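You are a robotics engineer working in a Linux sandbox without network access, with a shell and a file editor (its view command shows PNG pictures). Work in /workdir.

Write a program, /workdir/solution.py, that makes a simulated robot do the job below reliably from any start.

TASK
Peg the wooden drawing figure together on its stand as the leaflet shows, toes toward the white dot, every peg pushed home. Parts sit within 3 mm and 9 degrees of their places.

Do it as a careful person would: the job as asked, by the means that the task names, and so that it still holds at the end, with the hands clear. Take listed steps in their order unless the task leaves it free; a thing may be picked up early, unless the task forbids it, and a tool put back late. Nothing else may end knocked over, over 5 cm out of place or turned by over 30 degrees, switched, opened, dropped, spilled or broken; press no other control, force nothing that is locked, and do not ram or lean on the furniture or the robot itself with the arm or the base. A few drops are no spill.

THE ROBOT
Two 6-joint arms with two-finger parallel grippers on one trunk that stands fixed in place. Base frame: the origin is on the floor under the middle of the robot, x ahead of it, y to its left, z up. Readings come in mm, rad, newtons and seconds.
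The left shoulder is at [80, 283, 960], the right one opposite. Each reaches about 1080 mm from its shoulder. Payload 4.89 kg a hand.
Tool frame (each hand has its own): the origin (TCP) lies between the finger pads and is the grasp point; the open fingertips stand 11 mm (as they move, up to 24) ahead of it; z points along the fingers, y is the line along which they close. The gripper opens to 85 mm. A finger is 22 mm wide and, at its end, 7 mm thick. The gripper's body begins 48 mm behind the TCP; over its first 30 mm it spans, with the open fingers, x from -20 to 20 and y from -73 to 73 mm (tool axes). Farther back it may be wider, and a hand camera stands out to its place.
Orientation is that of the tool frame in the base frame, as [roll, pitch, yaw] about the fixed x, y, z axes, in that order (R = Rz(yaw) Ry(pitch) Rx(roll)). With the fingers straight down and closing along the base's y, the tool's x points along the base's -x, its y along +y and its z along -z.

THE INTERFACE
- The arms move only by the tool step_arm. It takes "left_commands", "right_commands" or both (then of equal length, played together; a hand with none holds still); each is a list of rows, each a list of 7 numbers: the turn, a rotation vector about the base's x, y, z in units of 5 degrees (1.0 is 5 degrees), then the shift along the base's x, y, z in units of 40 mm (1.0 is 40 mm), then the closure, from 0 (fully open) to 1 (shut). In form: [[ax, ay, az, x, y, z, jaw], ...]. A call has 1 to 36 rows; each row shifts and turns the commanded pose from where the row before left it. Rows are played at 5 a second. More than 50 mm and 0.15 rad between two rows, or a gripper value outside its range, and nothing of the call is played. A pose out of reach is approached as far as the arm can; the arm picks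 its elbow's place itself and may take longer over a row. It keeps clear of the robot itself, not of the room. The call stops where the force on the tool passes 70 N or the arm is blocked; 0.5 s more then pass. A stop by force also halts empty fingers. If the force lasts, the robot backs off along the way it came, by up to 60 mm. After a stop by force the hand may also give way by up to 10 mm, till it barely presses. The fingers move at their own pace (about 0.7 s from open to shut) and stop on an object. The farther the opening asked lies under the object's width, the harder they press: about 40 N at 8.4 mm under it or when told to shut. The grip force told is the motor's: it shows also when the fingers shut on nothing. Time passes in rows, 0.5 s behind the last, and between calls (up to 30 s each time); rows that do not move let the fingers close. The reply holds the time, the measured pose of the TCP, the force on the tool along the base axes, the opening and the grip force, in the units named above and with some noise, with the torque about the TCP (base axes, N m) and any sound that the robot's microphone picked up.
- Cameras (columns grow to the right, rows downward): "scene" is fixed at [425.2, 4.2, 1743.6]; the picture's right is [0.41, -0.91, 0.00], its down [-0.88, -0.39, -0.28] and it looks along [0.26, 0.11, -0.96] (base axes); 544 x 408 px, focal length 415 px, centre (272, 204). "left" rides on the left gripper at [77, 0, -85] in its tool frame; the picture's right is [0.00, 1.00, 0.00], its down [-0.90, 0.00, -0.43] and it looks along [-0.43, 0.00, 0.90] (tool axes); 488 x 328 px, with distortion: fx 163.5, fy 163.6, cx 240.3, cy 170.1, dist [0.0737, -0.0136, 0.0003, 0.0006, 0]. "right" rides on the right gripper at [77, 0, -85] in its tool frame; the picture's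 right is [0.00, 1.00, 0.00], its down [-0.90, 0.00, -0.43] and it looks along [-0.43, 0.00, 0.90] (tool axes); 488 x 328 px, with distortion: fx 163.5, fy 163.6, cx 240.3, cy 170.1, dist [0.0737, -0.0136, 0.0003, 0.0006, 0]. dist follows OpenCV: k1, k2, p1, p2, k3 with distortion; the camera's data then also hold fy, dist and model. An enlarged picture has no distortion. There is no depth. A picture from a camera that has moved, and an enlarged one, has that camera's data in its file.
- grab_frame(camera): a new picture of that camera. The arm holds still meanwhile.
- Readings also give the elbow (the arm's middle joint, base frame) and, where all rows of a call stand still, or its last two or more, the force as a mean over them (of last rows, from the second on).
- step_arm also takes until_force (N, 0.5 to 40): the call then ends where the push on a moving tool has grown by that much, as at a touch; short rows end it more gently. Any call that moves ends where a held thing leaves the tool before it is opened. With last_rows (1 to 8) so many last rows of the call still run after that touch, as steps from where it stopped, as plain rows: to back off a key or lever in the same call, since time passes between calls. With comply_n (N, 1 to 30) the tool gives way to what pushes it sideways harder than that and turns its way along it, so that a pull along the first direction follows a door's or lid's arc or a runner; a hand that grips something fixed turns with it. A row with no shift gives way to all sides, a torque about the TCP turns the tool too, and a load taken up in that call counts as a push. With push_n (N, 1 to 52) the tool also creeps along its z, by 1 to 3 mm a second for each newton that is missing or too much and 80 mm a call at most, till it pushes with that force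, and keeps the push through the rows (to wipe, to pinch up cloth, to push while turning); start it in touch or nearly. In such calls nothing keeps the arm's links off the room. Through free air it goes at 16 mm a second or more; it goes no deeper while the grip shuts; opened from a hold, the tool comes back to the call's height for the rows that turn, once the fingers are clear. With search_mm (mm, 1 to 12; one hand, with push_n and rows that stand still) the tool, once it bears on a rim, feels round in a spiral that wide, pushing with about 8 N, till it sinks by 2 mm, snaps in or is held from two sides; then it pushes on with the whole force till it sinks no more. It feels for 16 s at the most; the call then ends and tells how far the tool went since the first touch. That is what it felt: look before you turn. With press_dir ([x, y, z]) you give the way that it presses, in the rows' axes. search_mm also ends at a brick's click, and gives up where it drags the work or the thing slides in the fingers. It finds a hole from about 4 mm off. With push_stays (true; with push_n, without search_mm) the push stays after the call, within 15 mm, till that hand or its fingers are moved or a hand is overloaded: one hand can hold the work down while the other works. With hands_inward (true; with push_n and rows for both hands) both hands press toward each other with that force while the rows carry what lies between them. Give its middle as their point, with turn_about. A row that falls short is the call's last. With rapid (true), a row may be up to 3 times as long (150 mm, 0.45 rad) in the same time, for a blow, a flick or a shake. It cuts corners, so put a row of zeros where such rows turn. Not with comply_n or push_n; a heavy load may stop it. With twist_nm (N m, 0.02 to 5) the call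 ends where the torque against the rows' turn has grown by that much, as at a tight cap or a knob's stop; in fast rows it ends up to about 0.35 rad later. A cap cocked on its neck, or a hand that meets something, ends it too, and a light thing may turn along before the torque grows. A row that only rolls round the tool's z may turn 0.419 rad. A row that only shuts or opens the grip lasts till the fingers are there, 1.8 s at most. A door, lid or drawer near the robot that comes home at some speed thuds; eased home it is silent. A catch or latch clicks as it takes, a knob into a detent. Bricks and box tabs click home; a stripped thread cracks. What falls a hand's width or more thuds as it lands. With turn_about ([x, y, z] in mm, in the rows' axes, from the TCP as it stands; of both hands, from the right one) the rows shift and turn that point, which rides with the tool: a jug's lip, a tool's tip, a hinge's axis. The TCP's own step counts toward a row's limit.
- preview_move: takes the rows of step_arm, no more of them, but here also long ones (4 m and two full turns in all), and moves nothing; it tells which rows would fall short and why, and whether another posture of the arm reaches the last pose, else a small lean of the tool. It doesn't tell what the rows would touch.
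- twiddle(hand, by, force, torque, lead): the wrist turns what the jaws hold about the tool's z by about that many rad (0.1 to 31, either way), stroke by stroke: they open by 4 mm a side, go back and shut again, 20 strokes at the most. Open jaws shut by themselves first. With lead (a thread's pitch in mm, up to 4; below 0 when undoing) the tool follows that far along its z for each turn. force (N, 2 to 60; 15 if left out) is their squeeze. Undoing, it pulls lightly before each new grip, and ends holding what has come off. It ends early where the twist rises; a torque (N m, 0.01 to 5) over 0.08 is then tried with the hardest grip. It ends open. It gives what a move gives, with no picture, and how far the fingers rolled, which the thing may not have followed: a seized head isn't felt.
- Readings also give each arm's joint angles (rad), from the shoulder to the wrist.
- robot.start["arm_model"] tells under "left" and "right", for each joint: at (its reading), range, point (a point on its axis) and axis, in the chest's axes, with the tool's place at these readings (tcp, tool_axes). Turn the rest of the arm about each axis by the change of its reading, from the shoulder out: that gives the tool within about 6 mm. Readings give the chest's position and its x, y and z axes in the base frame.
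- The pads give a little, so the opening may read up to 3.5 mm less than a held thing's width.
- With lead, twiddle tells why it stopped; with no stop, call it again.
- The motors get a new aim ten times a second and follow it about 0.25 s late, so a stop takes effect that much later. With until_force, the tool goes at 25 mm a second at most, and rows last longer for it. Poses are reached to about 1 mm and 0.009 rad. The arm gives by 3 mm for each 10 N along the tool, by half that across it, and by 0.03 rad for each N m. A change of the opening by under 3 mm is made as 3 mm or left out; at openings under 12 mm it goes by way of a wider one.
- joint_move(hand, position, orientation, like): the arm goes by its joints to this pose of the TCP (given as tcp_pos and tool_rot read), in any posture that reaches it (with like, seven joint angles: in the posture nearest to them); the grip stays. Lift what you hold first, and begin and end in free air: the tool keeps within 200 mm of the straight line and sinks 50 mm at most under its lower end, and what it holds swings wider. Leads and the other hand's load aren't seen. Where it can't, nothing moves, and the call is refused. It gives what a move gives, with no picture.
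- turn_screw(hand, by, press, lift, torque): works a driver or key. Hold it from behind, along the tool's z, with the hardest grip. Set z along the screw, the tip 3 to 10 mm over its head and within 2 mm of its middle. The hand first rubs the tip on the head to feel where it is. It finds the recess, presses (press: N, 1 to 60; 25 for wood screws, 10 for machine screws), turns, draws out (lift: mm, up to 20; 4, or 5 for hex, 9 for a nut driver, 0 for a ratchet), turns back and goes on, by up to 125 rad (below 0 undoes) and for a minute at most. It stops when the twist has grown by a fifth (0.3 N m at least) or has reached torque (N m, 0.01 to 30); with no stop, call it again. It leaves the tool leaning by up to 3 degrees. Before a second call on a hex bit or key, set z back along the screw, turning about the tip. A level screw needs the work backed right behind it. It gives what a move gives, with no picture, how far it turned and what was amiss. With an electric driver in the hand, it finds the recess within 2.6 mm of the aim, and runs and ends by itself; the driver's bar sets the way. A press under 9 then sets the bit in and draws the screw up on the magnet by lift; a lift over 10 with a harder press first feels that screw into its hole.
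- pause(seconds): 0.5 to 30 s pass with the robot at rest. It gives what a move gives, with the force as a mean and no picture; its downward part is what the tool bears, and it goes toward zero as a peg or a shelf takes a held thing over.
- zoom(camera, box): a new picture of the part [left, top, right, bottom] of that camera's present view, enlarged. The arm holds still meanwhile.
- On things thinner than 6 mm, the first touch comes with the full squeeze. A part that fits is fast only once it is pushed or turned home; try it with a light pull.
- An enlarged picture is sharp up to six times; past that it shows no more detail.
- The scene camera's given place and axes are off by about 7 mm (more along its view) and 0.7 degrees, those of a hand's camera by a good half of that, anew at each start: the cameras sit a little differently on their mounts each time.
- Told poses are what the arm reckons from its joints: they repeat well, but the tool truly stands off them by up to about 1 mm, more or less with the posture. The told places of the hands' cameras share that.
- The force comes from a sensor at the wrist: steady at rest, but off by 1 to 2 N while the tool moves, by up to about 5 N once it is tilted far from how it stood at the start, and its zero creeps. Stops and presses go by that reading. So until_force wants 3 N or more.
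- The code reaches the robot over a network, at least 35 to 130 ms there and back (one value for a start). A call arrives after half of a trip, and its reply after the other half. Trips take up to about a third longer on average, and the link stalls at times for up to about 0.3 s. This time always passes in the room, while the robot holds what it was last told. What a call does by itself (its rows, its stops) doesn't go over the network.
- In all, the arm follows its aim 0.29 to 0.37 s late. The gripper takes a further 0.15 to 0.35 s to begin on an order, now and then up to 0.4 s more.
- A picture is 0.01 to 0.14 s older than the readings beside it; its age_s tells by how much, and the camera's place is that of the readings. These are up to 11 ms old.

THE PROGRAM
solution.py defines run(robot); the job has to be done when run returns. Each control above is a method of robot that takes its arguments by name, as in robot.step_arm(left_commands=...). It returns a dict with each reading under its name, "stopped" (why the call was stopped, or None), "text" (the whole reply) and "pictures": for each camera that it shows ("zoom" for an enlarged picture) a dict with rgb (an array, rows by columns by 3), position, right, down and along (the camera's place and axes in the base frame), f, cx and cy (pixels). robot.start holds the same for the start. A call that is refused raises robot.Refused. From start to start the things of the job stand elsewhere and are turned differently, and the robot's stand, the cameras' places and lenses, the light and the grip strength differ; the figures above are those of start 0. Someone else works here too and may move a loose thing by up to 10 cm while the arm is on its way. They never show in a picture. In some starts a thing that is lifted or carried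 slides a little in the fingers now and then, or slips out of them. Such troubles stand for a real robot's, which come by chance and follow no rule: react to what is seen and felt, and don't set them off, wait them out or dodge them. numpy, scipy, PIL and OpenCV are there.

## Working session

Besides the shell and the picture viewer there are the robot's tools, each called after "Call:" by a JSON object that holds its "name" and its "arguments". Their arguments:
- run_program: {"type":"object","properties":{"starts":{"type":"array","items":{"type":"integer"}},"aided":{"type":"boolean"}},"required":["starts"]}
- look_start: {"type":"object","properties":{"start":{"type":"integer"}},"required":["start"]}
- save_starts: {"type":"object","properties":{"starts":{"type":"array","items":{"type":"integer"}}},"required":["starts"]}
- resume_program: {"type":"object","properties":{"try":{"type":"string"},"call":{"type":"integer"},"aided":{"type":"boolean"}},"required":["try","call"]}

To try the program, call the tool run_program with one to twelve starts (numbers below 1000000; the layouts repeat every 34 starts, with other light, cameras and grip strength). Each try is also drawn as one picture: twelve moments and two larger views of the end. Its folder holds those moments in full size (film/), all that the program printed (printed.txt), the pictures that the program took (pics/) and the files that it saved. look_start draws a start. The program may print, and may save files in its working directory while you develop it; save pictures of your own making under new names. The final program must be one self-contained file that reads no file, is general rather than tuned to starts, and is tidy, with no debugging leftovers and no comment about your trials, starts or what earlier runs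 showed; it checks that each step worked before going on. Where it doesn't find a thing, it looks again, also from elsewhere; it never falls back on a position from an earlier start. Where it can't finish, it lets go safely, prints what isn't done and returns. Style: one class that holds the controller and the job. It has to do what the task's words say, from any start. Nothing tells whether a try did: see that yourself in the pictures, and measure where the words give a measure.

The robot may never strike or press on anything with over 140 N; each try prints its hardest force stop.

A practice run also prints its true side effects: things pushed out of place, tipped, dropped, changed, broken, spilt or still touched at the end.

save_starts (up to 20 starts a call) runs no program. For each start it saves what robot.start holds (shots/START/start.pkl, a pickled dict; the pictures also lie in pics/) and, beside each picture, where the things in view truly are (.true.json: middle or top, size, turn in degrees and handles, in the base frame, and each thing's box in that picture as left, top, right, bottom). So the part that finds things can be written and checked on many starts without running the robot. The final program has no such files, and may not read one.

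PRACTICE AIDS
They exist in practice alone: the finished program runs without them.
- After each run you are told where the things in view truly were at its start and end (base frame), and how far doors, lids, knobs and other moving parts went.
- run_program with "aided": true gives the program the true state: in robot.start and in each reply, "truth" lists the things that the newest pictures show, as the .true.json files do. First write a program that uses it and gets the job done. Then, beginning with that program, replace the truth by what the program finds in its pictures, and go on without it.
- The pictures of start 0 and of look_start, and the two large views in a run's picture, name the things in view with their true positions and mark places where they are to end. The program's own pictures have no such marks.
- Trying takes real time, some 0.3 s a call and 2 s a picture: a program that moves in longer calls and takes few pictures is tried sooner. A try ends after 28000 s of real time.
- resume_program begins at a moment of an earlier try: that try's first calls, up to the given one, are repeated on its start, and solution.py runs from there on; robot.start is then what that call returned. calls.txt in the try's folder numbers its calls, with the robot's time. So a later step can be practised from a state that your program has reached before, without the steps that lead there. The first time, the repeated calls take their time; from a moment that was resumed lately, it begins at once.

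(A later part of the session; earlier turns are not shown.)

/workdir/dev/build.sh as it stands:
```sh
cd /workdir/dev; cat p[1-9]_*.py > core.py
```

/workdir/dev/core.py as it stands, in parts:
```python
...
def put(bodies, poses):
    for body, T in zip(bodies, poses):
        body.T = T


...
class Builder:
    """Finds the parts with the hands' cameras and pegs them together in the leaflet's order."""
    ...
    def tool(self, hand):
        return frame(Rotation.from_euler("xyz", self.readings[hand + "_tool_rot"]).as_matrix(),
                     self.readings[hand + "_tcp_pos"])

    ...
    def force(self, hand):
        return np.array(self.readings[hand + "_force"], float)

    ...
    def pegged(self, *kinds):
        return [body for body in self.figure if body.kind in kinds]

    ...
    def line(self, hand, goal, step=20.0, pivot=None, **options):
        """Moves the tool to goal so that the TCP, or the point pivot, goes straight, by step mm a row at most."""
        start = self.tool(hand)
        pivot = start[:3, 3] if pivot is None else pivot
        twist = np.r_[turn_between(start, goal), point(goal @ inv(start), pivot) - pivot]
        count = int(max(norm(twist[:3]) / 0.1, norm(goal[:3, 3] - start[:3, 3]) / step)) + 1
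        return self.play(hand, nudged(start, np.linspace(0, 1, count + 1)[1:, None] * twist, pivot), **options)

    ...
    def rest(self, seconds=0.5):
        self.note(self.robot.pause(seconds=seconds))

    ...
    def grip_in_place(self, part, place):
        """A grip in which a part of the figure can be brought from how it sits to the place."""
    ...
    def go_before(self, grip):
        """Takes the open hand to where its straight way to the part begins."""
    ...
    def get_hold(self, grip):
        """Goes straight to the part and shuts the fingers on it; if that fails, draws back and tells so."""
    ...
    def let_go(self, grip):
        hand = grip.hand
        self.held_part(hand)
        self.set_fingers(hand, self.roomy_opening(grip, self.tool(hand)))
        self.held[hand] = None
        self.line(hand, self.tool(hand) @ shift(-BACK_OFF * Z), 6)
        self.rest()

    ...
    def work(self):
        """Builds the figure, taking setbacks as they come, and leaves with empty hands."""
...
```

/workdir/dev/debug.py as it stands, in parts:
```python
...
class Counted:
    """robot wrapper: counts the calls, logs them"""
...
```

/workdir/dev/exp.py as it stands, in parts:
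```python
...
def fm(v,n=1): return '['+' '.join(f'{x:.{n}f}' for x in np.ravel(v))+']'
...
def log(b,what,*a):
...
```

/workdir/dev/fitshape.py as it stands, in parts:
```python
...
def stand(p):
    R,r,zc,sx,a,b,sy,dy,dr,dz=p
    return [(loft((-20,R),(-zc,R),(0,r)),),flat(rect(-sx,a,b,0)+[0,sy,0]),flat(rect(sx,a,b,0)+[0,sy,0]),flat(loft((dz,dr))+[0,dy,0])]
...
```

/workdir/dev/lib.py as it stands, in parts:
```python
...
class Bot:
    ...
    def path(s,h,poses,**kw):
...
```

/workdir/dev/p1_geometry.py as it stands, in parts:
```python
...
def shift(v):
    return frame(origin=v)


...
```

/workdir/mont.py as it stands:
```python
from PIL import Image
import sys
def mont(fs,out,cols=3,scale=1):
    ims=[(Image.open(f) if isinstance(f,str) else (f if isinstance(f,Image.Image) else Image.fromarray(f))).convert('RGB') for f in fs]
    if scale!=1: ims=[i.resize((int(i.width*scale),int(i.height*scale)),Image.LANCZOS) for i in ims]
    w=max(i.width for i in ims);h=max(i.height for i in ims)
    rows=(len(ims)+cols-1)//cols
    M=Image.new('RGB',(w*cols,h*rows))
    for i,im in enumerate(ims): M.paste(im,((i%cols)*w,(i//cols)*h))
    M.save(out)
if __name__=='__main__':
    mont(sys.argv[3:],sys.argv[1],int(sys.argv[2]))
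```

```bash
cd /workdir; sed -n 280,300p dev/p7_job.py; cat dev/p6_plan.py; cat /tmp/a.txt | tail -30
```

```text
    def push_home(self, grip):
        """Pushes the held part into its socket; if its peg is not well in then, draws it back and tells so."""
        hand, axis = grip.hand, self.socket(grip)[:3, 2]
        beyond, forces = (0.9, [4]) if grip.part.kind in ARM_PARTS else (1.6, [4, 8])
        self.arrive(hand, shift((PEG + 2.5) * axis) @ self.seated(grip), 5)
        for force in forces:
            if grip.part.kind == "foot" and force == 4:
                self.feel_in(grip)
            else:
                self.line(hand, shift(-beyond * axis) @ self.seated(grip), 1.6, until_force=force)
            self.measure(grip)
            aside, out, _ = self.misfit(grip)
            if aside > 1.8 or not 0.9 < out < 7:
                break
        if aside < 1.8 and -1.5 < out < 5.5:
            return True
        self.line(hand, shift((LIFT - max(out, 0)) * axis) @ self.tool(hand), 3)
        return False

    def skew(self, trunk):

    # ------------------------------------------------------------ choosing grips

    def site(self, part, pose, room=None, way_out=Z):
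        """A place to take the part from or to bring it to; it comes and goes along way_out."""
        if part.shape.fold == 0 and abs(pose[2, 2]) < 0.98:
            pose = pose @ spin(np.arctan2(pose[2, 1], pose[2, 0]) * Z)
        return SimpleNamespace(poses=pose @ part.shape.turns, way_out=way_out, room=room or self.room(but=[part]))

    def reach_costs(self, hand, holds, site):
        """For each hold: what it costs to have the part so at the site (inf: it can't be done), and in which turn."""
        tools = (site.poses[None] @ holds.tool[:, None]).reshape(-1, 4, 4)
        widths = np.repeat(np.ceil(holds.width / 2) * 2 - 1, len(site.poses))
        stages = [(0, 0, PLAY), (0, 0, 0), (BACK_OFF, 0, PLAY), (0, LIFT, 0), (12, 0, PLAY), (28, 0, PLAY), (0, 10, 0)]
        first, slack = inverse(hand, tools)
        least = 10.0 * (slack > 0.03)
        for back, lift, play in stages:
            rows = np.flatnonzero(least > TIGHT)
            if not len(rows):
                break
            q, left = inverse(hand, shift(lift * site.way_out) @ tools[rows] @ shift(-back * Z))
            slack[rows] = np.minimum(slack[rows], left)
            least[rows] *= (left > 0.03) & (np.abs(q - first[rows]).max(1) < 0.7)
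            for width in np.unique(widths[rows]):
                some = (least[rows] > TIGHT) & (widths[rows] == width)
                if some.any():
                    least[rows[some]] = np.minimum(least[rows[some]], self.clearance(
                        hand, q[some], min(width + play, OPEN), site.room, enough=10.0))
        costs = np.where(least > TIGHT, 3 / np.maximum(least, TIGHT) + ramp(slack, 0.3, 0), np.inf).reshape(-1, len(site.poses))
        return costs.min(1), site.poses[costs.argmin(1)]

    def best_grip(self, part, source, target, holds=None):
        """The cheapest grip in which one hand can take the part at the source, if any, and leave it at the target."""
        best = SimpleNamespace(part=part, cost=np.inf)
        for first, hand in itertools.product(range(0, len(self.holds[part.kind]), 60), SIDE):
            some = (holds[hand] if holds else self.holds[part.kind])[first:first + 60]
            some = some[some.cost + 0.9 < best.cost]
            if not len(some):
                continue
            picks, sources = self.reach_costs(hand, some, source) if source else (0 * some.cost, some.tool)
            rows = np.flatnonzero(some.cost + picks + 0.4 < best.cost)
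            places, targets = self.reach_costs(hand, some[rows], target)
            totals = some.cost[rows] + picks[rows] + places
            if totals.min(initial=np.inf) < best.cost:
                k = totals.argmin()
                best = SimpleNamespace(part=part, cost=totals[k], hand=hand, hold=some[rows[k]], site=target,
                                       source=sources[rows[k]], target=targets[k])
        return best

    def distrust(self, grip):
        """Makes the holds that are like a failed one dearer, so that the next try differs."""
        holds = self.holds[grip.part.kind]
        alike = angle_between(holds.tool[:, :3, 2], grip.hold.tool[:3, 2]) < rad(20)
        alike &= norm(holds.tool[:, :3, 3] - grip.hold.tool[:3, 3]) < 6
        self.holds[grip.part.kind] = repriced(holds, 1.5 * alike)

    def hold_costs(self, part, site):
        """For each hand, what each of the holds costs at the site."""
        batches = np.array_split(self.holds[part.kind], len(self.holds[part.kind]) // 200 + 1)
        return {hand: np.concatenate([self.reach_costs(hand, holds, site)[0] for holds in batches]) for hand in SIDE}

    def usable_holds(self, part, site):
        """For each hand, the holds in which it can have the part at the site."""
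        return {hand: repriced(self.holds[part.kind], costs) for hand, costs in self.hold_costs(part, site).items()}

    def ways_to_rest(self, part, target):
        """The ways in which the part can rest on its way to the target, if any; the best first.

        For each: the direction that points up, a cost for unsteadiness, and the holds in which it can go on.
        """
        shape, holds = part.shape, self.holds[part.kind]
        gaps = np.array([ground_gaps(shape, holds, up) for up in shape.rests])
        clear = gaps > TIGHT
        laying = np.select([clear, gaps + FALL > TIGHT], [REGRIP, REGRIP + 4 * FALL], np.inf)
        unsteady = np.array([0 if lies_steady(shape, up) else 40 if abs(up[2]) > 0.75 else 4 for up in shape.rests])
        direct = self.hold_costs(part, target) if target else {hand: 0 * holds.cost for hand in SIDE}
        indirect = np.inf
        for _ in range(3):
            onward = holds.cost + np.minimum(np.minimum(*direct.values()), indirect)
            prices = unsteady + np.where(clear, onward, np.inf).min(1)
            indirect = (prices[:, None] + laying).min(0)
        return [(shape.rests[k], unsteady[k],
                 {hand: repriced(holds[clear[k]], np.minimum(direct[hand], indirect)[clear[k]]) for hand in SIDE})
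                for k in np.argsort(prices) if np.isfinite(prices[k])]

    def resting_places(self, part, up, count):
        """Up to count poses in which the part could rest so, and the room round each; handy ones come oftener."""
        spots = apply(self.board, grid(np.arange(-140, 111, 10), np.arange(-350, 351, 10), [0]))
        points = np.concatenate([apply(body.T, body.shape.skin) for body in without(part, self.bodies())])
        space = cKDTree(points[:, :2]).query(spots[:, :2])[0] - 0.6 * part.shape.radius
        odds = np.clip(space, 0, 40) ** 2 * np.exp(-norm(spots - [700, self.board[1, 3], self.table]) / 150) + 1e-9
        poses = spin(self.random.uniform(0, 2 * np.pi, (count, 1)) * Z) @ swing(up, Z) @ shift(-part.shape.centre)
        height = ((part.shape.centre - part.shape.corners) @ up).max()
        poses = shift(self.random.choice(spots, count, p=odds / odds.sum()) + height * Z) @ poses
        spaces = cKDTree(points).query(apply(poses, part.shape.skin[::3]))[0].min(1)
        return zip(poses[spaces > 10], spaces[spaces > 10])

    def plan_rest(self, part, source, holds, target=None):
        """A grip that lays the part down somewhere else, so that it can best go on from there; or None."""
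        room, options = self.room(but=[part]), []
        for fall, (up, unsteady, onward) in itertools.product((0, FALL), self.ways_to_rest(part, target)):
            least = 4 * fall + unsteady + min(some.cost.min(initial=np.inf) for some in onward.values())
            fitting = {hand: some[ground_gaps(part.shape, some, up) + fall > TIGHT][:60] for hand, some in holds.items()}
            for pose, space in self.resting_places(part, up, 120 * any(map(len, fitting.values()))):
                if sum(cost < least + 15 for cost, _, _ in options) > 7:
                    break
                grip = self.best_grip(part, source, self.site(part, shift(fall * Z) @ pose, room), fitting)
                if np.isfinite(grip.cost):
                    later = min(self.best_grip(part, None, self.site(part, pose, room), onward).cost, 200)
                    grip.stays = not (fall or unsteady)
                    options.append((grip.cost + 4 * fall + unsteady + later + 30 / space, len(options), grip))
        return min(options)[2] if options else None

    def plan_detour(self, part, target):
        """A grip that gets the part, or one that is in its way, into a better place; or None."""
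        source = self.site(part, part.T)
        grip = self.plan_rest(part, source, self.usable_holds(part, source), target)
        neighbours = sorted(without(part, self.loose), key=lambda other: norm(middle(other) - middle(part)))
        for count, other in enumerate(neighbours[:3 * (grip is None)], 1):
            cleared = self.site(part, part.T, self.room(but=[part, *neighbours[:count]]))
            if grip is None and any(map(len, self.usable_holds(part, cleared).values())):
                source = self.site(other, other.T)
                grip = self.plan_rest(other, source, self.usable_holds(other, source))
        return grip

    def open_sockets(self, kind, parent):
        """Where on the figure parts of a kind are still missing: (the parts that take the pegs, the pose)."""
        parents, facing = self.pegged(parent), self.pegged("stand", "chest")[-1].T
        if kind == "pelvis":
            sockets = [(parents, astride(parents, facing))]
        else:
            numbers = (1, 2) if kind == "upper arm" else (0, 1) if kind == "foot" else (0,)
            mouths = [(body, body.T @ body.shape.sockets[k]) for body in parents for k in numbers]
            sockets = [([body], frame((swing(facing[:3, 2], mouth[:3, 2]) @ facing)[:3, :3], mouth[:3, 3]))
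                       for body, mouth in mouths]
        return [(bodies, T) for bodies, T in sockets
                if all(norm(body.T[:3, 3] - T[:3, 3]) > 10 for body in self.pegged(kind))]

    def choose(self, kind, parent):
        """The part of this kind to take next, its socket and the grip, such that its twin gets in, too.

        A chest or a hand that cannot be brought there the right way round is pegged in anyhow and turned later.
        """
        parts, sockets = [part for part in self.loose if part.kind == kind], self.open_sockets(kind, parent)
        sources, options = [self.site(part, part.T) for part in parts], []
        for (i, part), (j, (parents, socket)) in itertools.product(enumerate(parts), enumerate(sockets)):
            target, later = self.site(part, socket, way_out=socket[:3, 2]), 0
            grip = self.best_grip(part, sources[i], target)
            if kind in ("chest", "hand") and not np.isfinite(grip.cost):
                target.poses, later = socket @ ANY_TURN, 10
                grip = self.best_grip(part, sources[i], target)
            grip.parents, grip.site, grip.place = parents, target, socket
            if len(parts) == len(sockets) == 2 and np.isfinite(grip.cost):
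                twin, other = parts[1 - i], sockets[1 - j][1]
                beside = self.site(twin, other, self.room(but=parts, extra=[thing(kind, socket)]), other[:3, 2])
                later += min(self.best_grip(twin, sources[1 - i], beside).cost, 20)
            options.append((min(grip.cost, 60) + later, len(options), grip))
        return min(options)[2]

    def grip_in_place(self, part, place):
        """A grip in which a part of the figure can be brought from how it sits to the place."""
        source, target = (self.site(part, pose, way_out=place[:3, 2]) for pose in (part.T, place))
        grips = []
        for turn in part.shape.turns:
            source.poses, target.poses = part.T @ turn[None], place @ turn[None]
            grips.append(self.best_grip(part, source, target))
        grip = min(grips, key=lambda one: one.cost)
        if not np.isfinite(grip.cost):
            raise Setback(f"there is no way to grip the {part.kind} in the figure")
        grip.parents, grip.place = part.grip.parents, place
        return grip
foot [0.99 0.09 0.06] steady d+ d+ d+ d+ dd+ d+ 17s
foot [-0.99 0.09 0.06] steady dd+ d+ d+ dd+ d+ d+ 19s
foot [0.40 -0.45 -0.80] wobbly xx! xx! xx! xx! xx! xx! 13s
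foot [-0.40 -0.45 -0.80] wobbly xx! xx! xx! xx! xx! xx! 11s
foot [-0.00 -0.50 -0.87] steady d+ dd+ d+ d+ d+ d+ 19s
foot [0.00 1.00 0.02] steady + d+ d+ d+ d+ d+ 17s
foot [0.00 -0.00 1.00] steady + + + + + + 5s
foot [0.00 -0.76 0.65] steady + d+ + + + + 6s
foot [-0.00 -1.00 0.00] wobbly d+ d+ d+ d+ d+ d+ 17s
shin [0.00 1.00 0.08] steady + + + + + xx! 6s
shin [0.00 0.00 -1.00] steady d+ d+ d+ d+ d+ d+ 24s
shin [0.00 0.00 1.00] wobbly + + + + + + 2s
thigh [0.00 1.00 0.02] steady + + + + + + 2s
thigh [0.00 0.00 -1.00] steady d+ d+ d+ d+ d+ d+ 25s
thigh [0.00 0.00 1.00] wobbly + + + + + + 2s
pelvis [-0.06 0.97 -0.23] steady + d+ + d+ + + 7s
pelvis [0.00 -0.00 -1.00] steady d+ d+ d+ d+ dd+ d+ 16s
pelvis [0.00 0.69 0.73] wobbly + + + + + + 1s
pelvis [0.00 0.00 1.00] wobbly + + + + + + 1s
waist [0.00 0.00 -1.00] steady d+ d+ d+ d+ d+ d+ 27s
waist [0.00 0.91 0.41] steady + + + + + + 2s
waist [0.00 1.00 0.06] wobbly + + + + + + 2s
```

```bash
cd /workdir; cat dev/p5_robot.py
```

```text
# ---------------------------------------------------------------- the controller and the job

PLAY = 5.0                      # by how much the fingers open wider than a part, at the least
BACK_OFF = 50.0                 # how far from a part the open hand begins and ends its straight way
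LIFT = 20.0                     # how far over its place a held part begins and ends its straight way
UNSURVEYED = 110.0              # how high the arms stay over the table till it is surveyed
PATIENCE = 16                   # how many steps in a row may add nothing to the figure
STRIDE = 16.0                   # the mesh of the lattice in which the way of a held part is sought
CLOSE = (160, 210, 280)         # from how far one part of the figure is looked at
FAR = (350, 420, 490)           # and the whole figure
JOINT = grid((-4, 4), (-4, 4), (-1, 5, 12))     # what has to be in sight round a socket
UPRIGHT = rad(1.3)              # how far the figure may lean
REGRIP = 25.0                   # what it costs to lay a part down and take it anew
FALL = 4.0                      # how high over the board a part is let go if the fingers can get no lower


class Builder:
    """Finds the parts with the hands' cameras and pegs them together in the leaflet's order."""

    def __init__(self, robot):
        self.robot = robot
        self.readings = {}
        self.note(robot.start)
        self.lens = {hand: robot.start["pictures"][hand] for hand in SIDE}
        self.told_mount = {hand: inv(self.tool(hand)) @ camera_pose(self.lens[hand]) for hand in SIDE}
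        self.mount_error = {hand: np.eye(4) for hand in SIDE}
        self.gains = {hand: np.ones(3) for hand in SIDE}
        self.closure = {hand: 0.0 for hand in SIDE}
        self.held = {hand: None for hand in SIDE}       # (part, its pose in the tool's axes)
        self.holds = {kind: ways_to_hold(KIT[kind]) for kind, _, _ in STEPS}
        self.random = np.random.default_rng(0)
        self.table = TABLE_GUESS
        self.board = None                               # the pose of the felt board's top
        self.clutter = None                             # spots on the table that other things cover
        self.racks = []
        self.furniture = grid([REGION[1, 0] - 20], np.arange(-600, 700, 20), self.table + np.arange(0, 330, 20))
        self.stand = None
        self.figure = []                                # the stand and all that is pegged on it
        self.amiss = []                                 # parts of the figure that were seen not to sit well
        self.loose = []
        self.last_seen = []                             # where parts were when they went missing
        self.doubted = ORIGIN                           # where a part was last hard to make out
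        self.figure_in_doubt = False
        self.straightenings = 0
        self.checked = False                            # whether the whole figure has passed the last check
        self.trouble = "no way was found"               # what went wrong last
        self.grip = None                                # how the last part was taken

    # ------------------------------------------------------------ state

    def note(self, reply):
        self.readings.update({key: value for key, value in reply.items() if key != "pictures"})
        return reply

    def tool(self, hand):
        return frame(Rotation.from_euler("xyz", self.readings[hand + "_tool_rot"]).as_matrix(),
                     self.readings[hand + "_tcp_pos"])

    def joints(self, hand):
        return inverse(hand, self.tool(hand))[0]

    def gap(self, hand):
        return float(np.clip(self.readings[hand + "_finger_gap"], 0, OPEN))

    def force(self, hand):
        return np.array(self.readings[hand + "_force"], float)

    def mount(self, hand):
        return self.told_mount[hand] @ self.mount_error[hand]

    def load(self, hand):
        if self.held[hand] is None:
            return None
        part, seat = self.held[hand]
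        return apply(seat, thinned(part.shape.skin, 7))

    def balls(self, hand):
        return arm_balls(hand, self.joints(hand), self.gap(hand), self.load(hand))

    def pegged(self, *kinds):
        return [body for body in self.figure if body.kind in kinds]

    def bodies(self):
        return self.figure + self.loose + self.racks

    # ------------------------------------------------------------ keeping clear

    def room(self, hand=None, but=(), extra=()):
        """What there is to keep clear of; with the other arm, if the hand is named."""
        bodies = [body for body in self.bodies() if not among(body, but)] + list(extra)
        points = np.concatenate([self.furniture] + [apply(body.T, body.shape.skin) for body in bodies])
        centres, radii = self.balls(OTHER[hand]) if hand else (np.zeros((0, 3)), np.zeros(0))
        return SimpleNamespace(cloud=make_cloud(points), centres=centres, radii=radii)

    def clearance(self, hand, q, gap, room, load=None, enough=30.0):
        """The least distance, up to enough, between the arm at joint angles (n, 6) and the room."""
        if len(q) > 300:
            return np.concatenate([self.clearance(hand, q[k:k + 300], gap, room, load, enough)
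                                   for k in range(0, len(q), 300)])
        centres, radii = arm_balls(hand, q, gap, load)
        wrist, forearm = (radii > 20) & (radii < 46), radii == 52
        own = norm(centres[:, wrist, None] - centres[:, None, forearm]) - radii[wrist, None] - 52
        radii = radii + BERTH * (radii > 47)
        heights = centres[..., 2] - radii - self.table
        if self.board is None:
            heights -= UNSURVEYED
        else:
            low = heights < enough + BOARD_HEIGHT + RACK_HEIGHT
            heights[low] -= ground(self.board, self.stand, centres[low], 1.5) - self.table
        least = cloud_gaps(room.cloud, centres, radii, np.minimum(heights.min(1), enough))
        least = np.minimum(least, ball_gaps(centres, radii, room.centres, room.radii) - 6)
        return np.minimum(least, 4 * own.min((1, 2)))

    def route(self, hand, goal, room):
        """The legs, as the tool's poses row by row, of a free way to the joint angles goal; or None."""
        start, gap, load = self.joints(hand), self.gap(hand), self.load(hand)
        ends = np.stack([start, goal])
        at_ends = self.clearance(hand, ends, gap, room, load)
        tips = forward(hand, ends)[0][:, :3, 3]

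        def free_part(a, b):
            """How far from a toward b the way is free, and whether that is all of it."""
            steps = int(np.abs(b - a) @ [900, 900, 600, 350, 280, 120] / 14) + 2
            q = np.linspace(a, b, steps)[1:]
            away = norm(forward(hand, q)[0][:, None, :3, 3] - tips)
            needed = np.minimum((at_ends - 1.5 + 0.12 * away).min(1), 24)
            blocked = self.clearance(hand, q, gap, room, load) < needed
            return (q[blocked.argmax() - 2] if blocked.argmax() > 1 else None, False) if blocked.any() else (b, True)

        if free_part(start, goal)[1]:
            return [sweep(hand, start, goal)]
        trees = [[[start]], [[goal]]]
        for attempt in range(240):
            growing, waiting = trees[attempt % 2], trees[1 - attempt % 2]
            base = forward(hand, growing[self.random.integers(len(growing))][-1])[0]
            away = unit(Z - base[:3, 2] - 0.3 * X + self.random.normal(0, 0.1 + attempt / 80, 3))
            target, slack = inverse(hand, shift(away * self.random.uniform(50, 160)) @ base)
            if slack < 0 or attempt % 10 > 7:
                share = self.random.uniform(0, 1, 6)
                target = np.clip(0.5 * (start * share + goal * (1 - share) + PARKED)
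                                 + self.random.normal(0, 0.4, 6), JOINT_LOW, JOINT_HIGH)
            branch = min(growing, key=lambda way: norm(way[-1] - target))
            reached, _ = free_part(branch[-1], target)
            if reached is None:
                continue
            growing.append(branch + [reached])
            for branch in sorted(waiting, key=lambda way: norm(way[-1] - reached))[:2]:
                if free_part(reached, branch[-1])[1]:
                    way = (growing[-1] + branch[::-1])[::-1 if attempt % 2 else 1]
                    short = [0]
                    while short[-1] < len(way) - 1:
                        short.append(next((k for k in range(len(way) - 1, short[-1] + 1, -1)
                                           if free_part(way[short[-1]], way[k])[1]), short[-1] + 1))
                    return [sweep(hand, way[a], way[b]) for a, b in zip(short, short[1:])]
        return None

    def low_route(self, hand, goal, room):
        """As route, but so that the held part stays low and over the board, where a fall does least harm."""
        part, seat = self.held[hand]
        start, centre = self.joints(hand), point(seat, part.shape.centre)
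        a, b = point(forward(hand, np.stack([start, goal]))[0], centre)
        count = int(max(norm((b - a)[:2]) / STRIDE, np.abs(goal - start).max() / 0.1)) + 2
        rise = round((b - a)[2] / STRIDE)
        nodes = grid(range(count), range(-3, 4), range(min(rise, 0), max(rise, 0) + 9))
        ends = [norm(nodes).argmin(), norm(nodes - [count - 1, 0, rise]).argmin()]
        share = nodes[:, :1] / (count - 1)
        places = a + share * (b - a - rise * STRIDE * Z) + STRIDE * nodes[:, 1:] @ [unit(cross(Z, b - a)), Z]
        turned = forward(hand, start + share * (goal - start))[0]
        q, slack = inverse(hand, shift(places - point(turned, centre)) @ turned)
        gaps = self.clearance(hand, q, self.gap(hand), room, self.load(hand), 20.0)
        needed = np.minimum((gaps[ends] - 1.5 + 0.12 * norm(places[:, None] - places[ends])).min(1), 18)
        free = (gaps > needed) & (slack > 0)
        i, j = cKDTree(nodes).query_pairs(1.8, output_type="ndarray").T
        lengths = norm(nodes[i] - nodes[j])
        keep = free[i] & free[j] & (np.abs(q[i] - q[j]).max(1) < 0.25) & ((lengths < 1.1) | (gaps[i] + gaps[j] > 26))
        risks = 1 + (places[:, 2] - self.table) / 30 + 5 * ~on_board(self.board, places, -50)
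        graph = sparse.csr_matrix(((lengths * (risks[i] + risks[j]))[keep], (i[keep], j[keep])), (len(nodes),) * 2)
        onward = sparse.csgraph.dijkstra(graph, False, ends[1], return_predecessors=True)[1]
        way = [ends[0]]
        while onward[way[-1]] >= 0:
            way.append(onward[way[-1]])
        if way[-1] != ends[1]:
            return self.route(hand, goal, room)
        return [np.concatenate([sweep(hand, q[a], q[b], 0.45) for a, b in zip(way, way[1:])])]

    # ------------------------------------------------------------ moving

    def play(self, hand, poses, **options):
        """Takes the tool through the poses, one row each; tells why it stopped early, or None."""
        poses = np.concatenate([self.tool(hand)[None], poses])
        rows = np.c_[turn_between(poses[:-1], poses[1:]) / rad(5), np.diff(poses[:, :3, 3], axis=0) / 40,
                     np.full(len(poses) - 1, self.closure[hand])]
        for first in range(0, len(rows), 36):
            reply = self.note(self.robot.step_arm(**{hand + "_commands": rows[first:first + 36].tolist()}, **options))
            if reply["stopped"]:
                return reply["stopped"]
        return None

    def line(self, hand, goal, step=20.0, pivot=None, **options):
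        """Moves the tool to goal so that the TCP, or the point pivot, goes straight, by step mm a row at most."""
        start = self.tool(hand)
        pivot = start[:3, 3] if pivot is None else pivot
        twist = np.r_[turn_between(start, goal), point(goal @ inv(start), pivot) - pivot]
        count = int(max(norm(twist[:3]) / 0.1, norm(goal[:3, 3] - start[:3, 3]) / step)) + 1
        return self.play(hand, nudged(start, np.linspace(0, 1, count + 1)[1:, None] * twist, pivot), **options)

    def travel(self, hand, goal):
        """Moves the arm round all that is known to the joint angles goal, parking the other if need be."""
        if np.abs(goal - self.joints(hand)).max() < 0.02:
            return
        crowded = ball_gaps(*arm_balls(hand, goal[None], self.gap(hand), self.load(hand)), *self.balls(OTHER[hand]))[0] < 18
        route = self.low_route if self.held[hand] else self.route
        way = None if crowded else route(hand, goal, self.room(hand))
        if way is None and self.held[OTHER[hand]] is None and norm(self.joints(OTHER[hand]) - PARKED) > 0.1:
            self.travel(OTHER[hand], PARKED)
            way = route(hand, goal, self.room(hand))
        if way is None:
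            raise Setback(f"no free way for the {hand} arm")
        for leg in way:
            stopped = self.play(hand, leg)
            if stopped:
                raise Setback(f"the {hand} arm was stopped on its way: {stopped}")
            if norm(self.tool(hand)[:3, 3] - leg[-1, :3, 3]) > 5:
                raise Setback(f"the {hand} arm fell short of its goal")

    def arrive(self, hand, goal, step=12.0):
        """Moves the tool straight to goal, and corrects what it then is off."""
        for _ in range(3):
            stopped = self.line(hand, goal, step)
            if stopped:
                raise Setback(f"the {hand} arm was stopped: {stopped}")
            if norm(self.tool(hand)[:3, 3] - goal[:3, 3]) < 0.4:
                break

    def set_fingers(self, hand, opening):
        self.closure[hand] = float(np.clip(1 - opening / OPEN, 0, 1))
        self.play(hand, self.tool(hand)[None])

    def rest(self, seconds=0.5):
        self.note(self.robot.pause(seconds=seconds))

    def ease_off(self, hand, unloaded):
        """Gives way till the wrist feels about the force that it felt unloaded."""
        for _ in range(3):
            self.rest()
            push = self.force(hand) - unloaded
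            if norm(push) < 1.5:
                break
            self.line(hand, shift(0.25 * push) @ self.tool(hand))

    # ------------------------------------------------------------ looking

    def photo(self, hand, points, zoom=6.0, most=1):
        """One picture of the points, put together from up to most enlarged ones."""
        lens = self.lens[hand]
        size = np.array(lens["rgb"].shape[1::-1], float)
        local = apply(inv(self.tool(hand) @ self.mount(hand)), points)
        rays = np.clip(local[:, :2] / np.maximum(local[:, 2:], 1), -FIELD, FIELD)
        low, high = rays.min(0), rays.max(0)
        while True:
            window = size / lens["f"] / zoom
            counts = np.ceil((high - low) / window / 0.95).clip(1).astype(int)
            if counts.prod() <= most or zoom <= 1:
                break
            zoom = max(zoom / 1.04, 1)
        tiles = []
        for index in grid(*map(np.arange, counts)):
            centre = (low + high) / 2 + (index - (counts - 1) / 2) * window * 0.95
            corners = centre + window * grid((-0.5, 0.5), (-0.5, 0.5))
            squares = (corners ** 2).sum(1, keepdims=True).clip(0, 3)
            corners = corners * (1 + lens["dist"][0] * squares + lens["dist"][1] * squares ** 2)
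            corners = corners * lens["f"] + [lens["cx"], lens["cy"]]
            box = np.r_[corners.min(0).clip(0, size - 20), corners.max(0).clip(20, size)]
            tiles.append(self.robot.zoom(camera=hand, box=box.tolist())["pictures"]["zoom"])
        view = stitch(tiles, self.gains[hand])
        view.hand, view.tool = hand, view.T @ inv(self.told_mount[hand])
        view.T = view.T @ self.mount_error[hand]
        for arm in SIDE:
            blank_out(view, *arm_balls(arm, self.joints(arm), self.gap(arm)))
        return view

    def vantages(self, hand, eyes, costs, targets, aside=(0,), gap=OPEN, weights=None):
        """Reachable tool poses with the camera at one of the eyes and the targets in view, the best first."""
        ways = grid((-8, 8, 22), aside, np.arange(0, 360, 30))
        looks = unit(np.c_[-np.tan(rad(ways[:, 0])), np.tan(rad(ways[:, 1])), np.ones(len(ways))])
        leans = np.stack([spin(rad(roll) * Z) @ swing(look, Z) for look, roll in zip(looks, ways[:, 2])])
        sights = np.stack([swing(Z, unit(unit(targets - eye).mean(0))) for eye in eyes])
        tools = (shift(eyes) @ sights)[:, None] @ leans @ shift(-self.mount(hand)[:3, 3])
        alike = np.ptp(targets, axis=0).max() < 40
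        seen = self.in_view(hand, (tools[:1] if alike else tools).reshape(-1, 4, 4), targets, gap)
        costs = (costs[:, None] + 4 * (1 - np.average(seen, 1, weights).reshape(-1, len(ways)))).ravel()
        q, slack = inverse(hand, tools.reshape(-1, 4, 4))
        costs = costs + 0.12 * np.abs(q - self.joints(hand)).max(1) + 0.3 * ramp(slack, 0.3, 0)
        order = np.argsort(costs)
        return q[order[slack[order] > 0.02]], costs[order[slack[order] > 0.02]]

    def in_view(self, hand, tools, targets, gap):
        """Which targets the hand's camera sees past its own gripper, for each tool pose."""
        mount, balls = self.mount(hand), gripper_balls(gap)
        balls = balls[(balls[:, 3] > 3) & (balls[:, 2] > -100)]
        local = apply(inv(tools), targets).reshape(-1, 3)
        rays = apply(inv(mount), local)
        seen = (np.abs(rays[:, :2]) < 0.97 * FIELD * rays[:, 2:]).all(1)
        seen[seen] = sight_clearance(mount[:3, 3], local[seen], balls[balls[:, 0] < 40, :3], balls[balls[:, 0] < 40, 3]) > 1
        return seen.reshape(len(tools), -1)

    def go_to_first(self, hand, choices, margin=18.0):
        """Travels to the first of the joint angles that is clear of everything; False if there is none."""
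        room, failures = self.room(hand), 0
        for first in range(0, min(len(choices), 1500), 50):
            batch = choices[first:first + 50]
            for q in batch[self.clearance(hand, batch, self.gap(hand), room, self.load(hand)) > margin][:2]:
                try:
                    self.travel(hand, q)
                    self.rest()
                    return True
                except Setback:
                    failures += 1
                    if failures > 2:
                        return False
        return False

    # ------------------------------------------------------------ finding the stand, calibrating

    def locate_stand(self):
        """Looks for the stand from above the table's near edge, from ever other places."""
        targets = grid(np.linspace(*REGION[:, 0], 5), np.linspace(-300, 300, 7), [self.table])
        for hand, x, y in itertools.chain(*[[("left", x, y), ("right", x, -y)]
                                            for x, y in ((560, 90), (700, 250), (640, 0))]):
            eye = np.array([[x, y, self.table + 370.0]])
            if self.go_to_first(hand, self.vantages(hand, eye, np.zeros(1), targets + y * Y)[0]):
                view = self.photo(hand, targets + y * Y, 1.8, 2)
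                stand = find_stand(view, REGION, self.table + BOARD_HEIGHT + STAND_HEIGHT)
                if stand is not None:
                    return stand
            self.travel(hand, PARKED)
        raise Setback("the stand was not found")

    def fit_mounts(self, groups, views, reaches, play):
        """Fits the groups, and the cameras on their hands, to views that may each be off by play mm more."""
        for view in views:
            view.T = view.tool @ self.mount(view.hand)
        shared = [([view for view in views if view.hand == hand], leeway(0.5, 5)) for hand in SIDE]
        changes = fit(groups, views, reaches, mounts=shared + [([view], leeway(0.1 * play, play)) for view in views])
        for hand, change in zip(SIDE, changes):
            self.mount_error[hand] = self.mount_error[hand] @ change

    def calibrate(self):
        """Finds the stand and, from many views of it, how each camera truly sits on its hand."""
        guess = self.locate_stand().T[:3, 3]
        around = np.stack([guess[:2] - 100, guess[:2] + 100])
        targets = guess + 78 * CIRCLE[::4]
        views, stands = [], []
        for hand in sorted(SIDE, key=lambda one: -norm(self.joints(one) - PARKED)):
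            for azimuth, elevation, distance, roll in CALIBRATION_VIEWS:
                s = SIDE[hand]
                spread = grid((-15, 0, 15), (-8, 0, 8))
                eyes = guess + distance * bearing(rad(s * azimuth + spread[:, 0]), rad(elevation + spread[:, 1]))
                q, costs = self.vantages(hand, eyes, norm(spread) / 100, targets)
                if self.go_to_first(hand, q[np.argsort(costs + 0.6 * np.abs(q[:, 5] - rad(roll)))]):
                    view = self.photo(hand, targets)
                    stand = find_stand(view, around, guess[2])
                    if stand is not None:
                        views.append(view)
                        stands.append(stand)
            self.travel(hand, PARKED)
        if min(sum(view.hand == hand for view in views) for hand in SIDE) < 4:
            raise Setback("too few clear views of the stand")
        system = np.concatenate([np.c_[np.eye(3), -view.T[:3, :3] * (view.hand == "left"),
                                       -view.T[:3, :3] * (view.hand == "right")] for view in views])
        rough = np.linalg.lstsq(system, np.concatenate([stand.T[:3, 3] for stand in stands]), rcond=None)[0]
        for hand, error in zip(SIDE, (rough[3:6], rough[6:])):
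            self.mount_error[hand] = self.mount_error[hand] @ shift(error)
        toes = np.median([stand.T[:2, 1] for stand in stands], 0)
        self.stand = thing("stand", shift(rough[:3]) @ spin(np.arctan2(-toes[0], toes[1]) * Z))
        self.fit_mounts([loosely(self.stand, [0.01, 0.01, 5], 5)], views, (5, 4, 3, 2, 1.5, 1, 1), 0.7)
        if match(self.stand, views, within=0.7) < 0.55:
            raise Setback("the views of the stand do not agree")
        felt = self.stand.T[:3, 3] - STAND_HEIGHT * Z + 72 * CIRCLE
        for hand in SIDE:
            colours = np.concatenate([sample(view.image, project(view, felt)[None])[0] + 1
                                      for view in views if view.hand == hand])
            grey = np.median(colours / colours.mean(1, keepdims=True), 0) / self.gains[hand]
            self.gains[hand] = np.clip(grey.max() / grey, 1, 1.6)
        self.figure = [self.stand]
        self.table = self.stand.T[2, 3] - STAND_HEIGHT - BOARD_HEIGHT
        return views

    # ------------------------------------------------------------ surveying

    def scan(self, stations, region):
        """Pictures of the region's part of the table, taken from about each of the stations."""
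        spots = grid(*[np.linspace(low, high, int((high - low) / 60) + 2) for low, high in region.T], [self.table])
        views, times_seen = [], np.zeros(len(spots))
        for station in stations:
            hand = "left" if station[1] > 0 else "right"
            eyes = station + grid((0, -40, -90), (0, -30, 30), (0, 50))
            near = norm(spots - station) < 1.8 * (station[2] - self.table)
            if near.sum() < 2:
                continue
            self.travel(OTHER[hand], PARKED)
            choices = self.vantages(hand, eyes, norm(eyes - station) / 100, spots[near], (0, -20, 20),
                                    weights=0.6 ** times_seen[near])[0]
            if self.go_to_first(hand, choices):
                near &= self.in_view(hand, self.tool(hand)[None], spots, self.gap(hand))[0]
                if near.any():
                    views.append(self.photo(hand, np.r_[spots[near], spots[near] + 50 * Z], 3.0, 9))
                    times_seen += near
        return views

    def survey(self, earlier):
        """Finds the board, what stands round it and the parts; makes the calibration finer on the way."""
        across = self.stand.T[1, 3]
        region = np.array([[REGION[0, 0], across - 520], [REGION[1, 0] - 20, across + 450]])
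        views = self.scan(STATIONS + [0, across, self.table], region)
        _, self.racks = find_board(views, region, self.table)
        if match(self.stand, nearest_views(views, self.stand.T[:3, 3], 5), within=1.5) < 0.4:
            raise Setback("the stand has been moved")
        groups = [(bodies, leeway([0.01, 0.01, 1], 3), ORIGIN) for bodies in (self.racks, self.figure)]
        self.fit_mounts(groups, earlier + views, (3, 2, 1.5, 1, 1, 0.7), 0.5)
        self.board = self.racks[0].T @ shift(-RACK_PLACES[0])
        self.table = self.board[2, 3] - BOARD_HEIGHT
        self.furniture, self.clutter = find_clutter(views, self.board)
        self.take_stock(views, self.board[:2, 3] + AROUND_BOARD)
        return views

    def missing(self):
        """The kinds of the parts, with repeats, that are neither in the figure nor found."""
        known = [body.kind for body in self.figure + self.loose + [load[0] for load in self.held.values() if load]]
        return [kind for kind, count, _ in STEPS for _ in range(count - known.count(kind))]

    def take_stock(self, views, region):
        """Forgets the loose parts that the views do not bear out, and finds the missing ones in the region."""
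        for part in list(self.loose):
            close = nearest_views(views, middle(part), 7)
            if len(close) > 3:
                fit([loosely(part, 3, 1)], close, (1.5, 1), self.bodies())
                if match(part, close, self.bodies(), 0.6) < 0.5:
                    self.forget(part)
        if self.missing():
            self.loose += find_parts(views, region, self.missing(), self.bodies(), self.board, self.clutter, self.random)

    def forget(self, part):
        self.loose = without(part, self.loose)

    def search(self, around=None):
        """Looks for the missing parts round a point, or all over the table; each time from other places."""
        region = self.board[:2, 3] + AROUND_BOARD
        if around is None:
            stations = STATIONS + [0, self.board[1, 3], self.table] + self.random.uniform(-35, 35, STATIONS.shape)
        else:
            around = np.clip(around[:2], *region)
            region = np.clip(around + [[-150], [150]], *(region + [[-20], [60]]))
            angles = self.random.uniform(0, 1) + np.arange(7) * 2 * np.pi / 7
            stations = np.append(around, self.table + 240) + 140 * bearing(angles)
        views = self.scan(sorted(stations, key=lambda station: station[1] > 0), region)
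        fit([(self.racks, leeway(0.01, 0.05), ORIGIN)], views, (2, 1.5, 1), self.bodies(),
            [([view], leeway(0.06, 0.5)) for view in views])
        self.take_stock(views, region)
```

```bash
cd /workdir; cat > solution.py <<'EOF'
import sys, os; sys.path.insert(0,'/workdir/dev')
from exp import *
SAB={35:(17,7.0),36:(13,-7.0),37:(15,6.0)}
class Sab(Builder):
    todo=None
    def advance(self):
        if self.todo and len(self.figure)==self.todo[0] and not any(self.held.values()):
            d=self.todo[1]; self.todo=None
            pelvis=self.pegged('pelvis')[0]; keep=[b.T for b in self.figure]
            grip=self.grip_in_place(pelvis,pelvis.T); self.log('grip',grip); self.log('SABOTAGE',d)
            pelvis.T=grip.source
            self.go_before(grip)
            if self.get_hold(grip):
                motion=shift(d*self.stand.T[:3,1])
                self.line(grip.hand,motion@self.tool(grip.hand),1)
                self.rest(); self.log('force',fm(self.force(grip.hand)))
                self.let_go(grip)
            put(self.figure,keep)
            return False
        return Builder.advance(self)
def run(robot):
    b=Sab(Counted(robot)); b.todo=SAB.get(int(os.getcwd().split('start')[-1]))
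    b.work()
EOF
sh dev/build.sh; python -c "import solution"; ls KEEP STOP; df -h . | tail -1; pgrep -af python
```

```text
/dev/vda        252G  8.9G   73G  11% /
12841 timeout 570 python t_mc.py 3 6 foot shin thigh pelvis waist chest
ls: cannot access 'STOP': No such file or directory
```

```bash
cd /workdir; sleep 45; cat /tmp/a.txt | tail -8; kill 12844 12841; sleep 1; pgrep -af t_mc
```

```text
waist [0.00 1.00 0.06] wobbly + + + + + + 2s
waist [0.00 0.96 -0.29] wobbly d+ + + + + d+ 11s
waist [0.00 0.79 -0.61] wobbly d+ d+ + + + d+ 17s
waist [0.00 0.00 1.00] wobbly + + + + + + 2s
chest [0.07 0.99 0.08] steady T + + + + + 1s
chest [0.04 0.63 -0.78] wobbly + d+ + + + + 5s
chest [-0.00 0.33 -0.94] wobbly d+ d+ T d+ d+ dT 29s
chest [0.00 -0.00 1.00] wobbly + + + + + + 1sbash: kill: (12844) - No such process
bash: kill: (12841) - No such process
```

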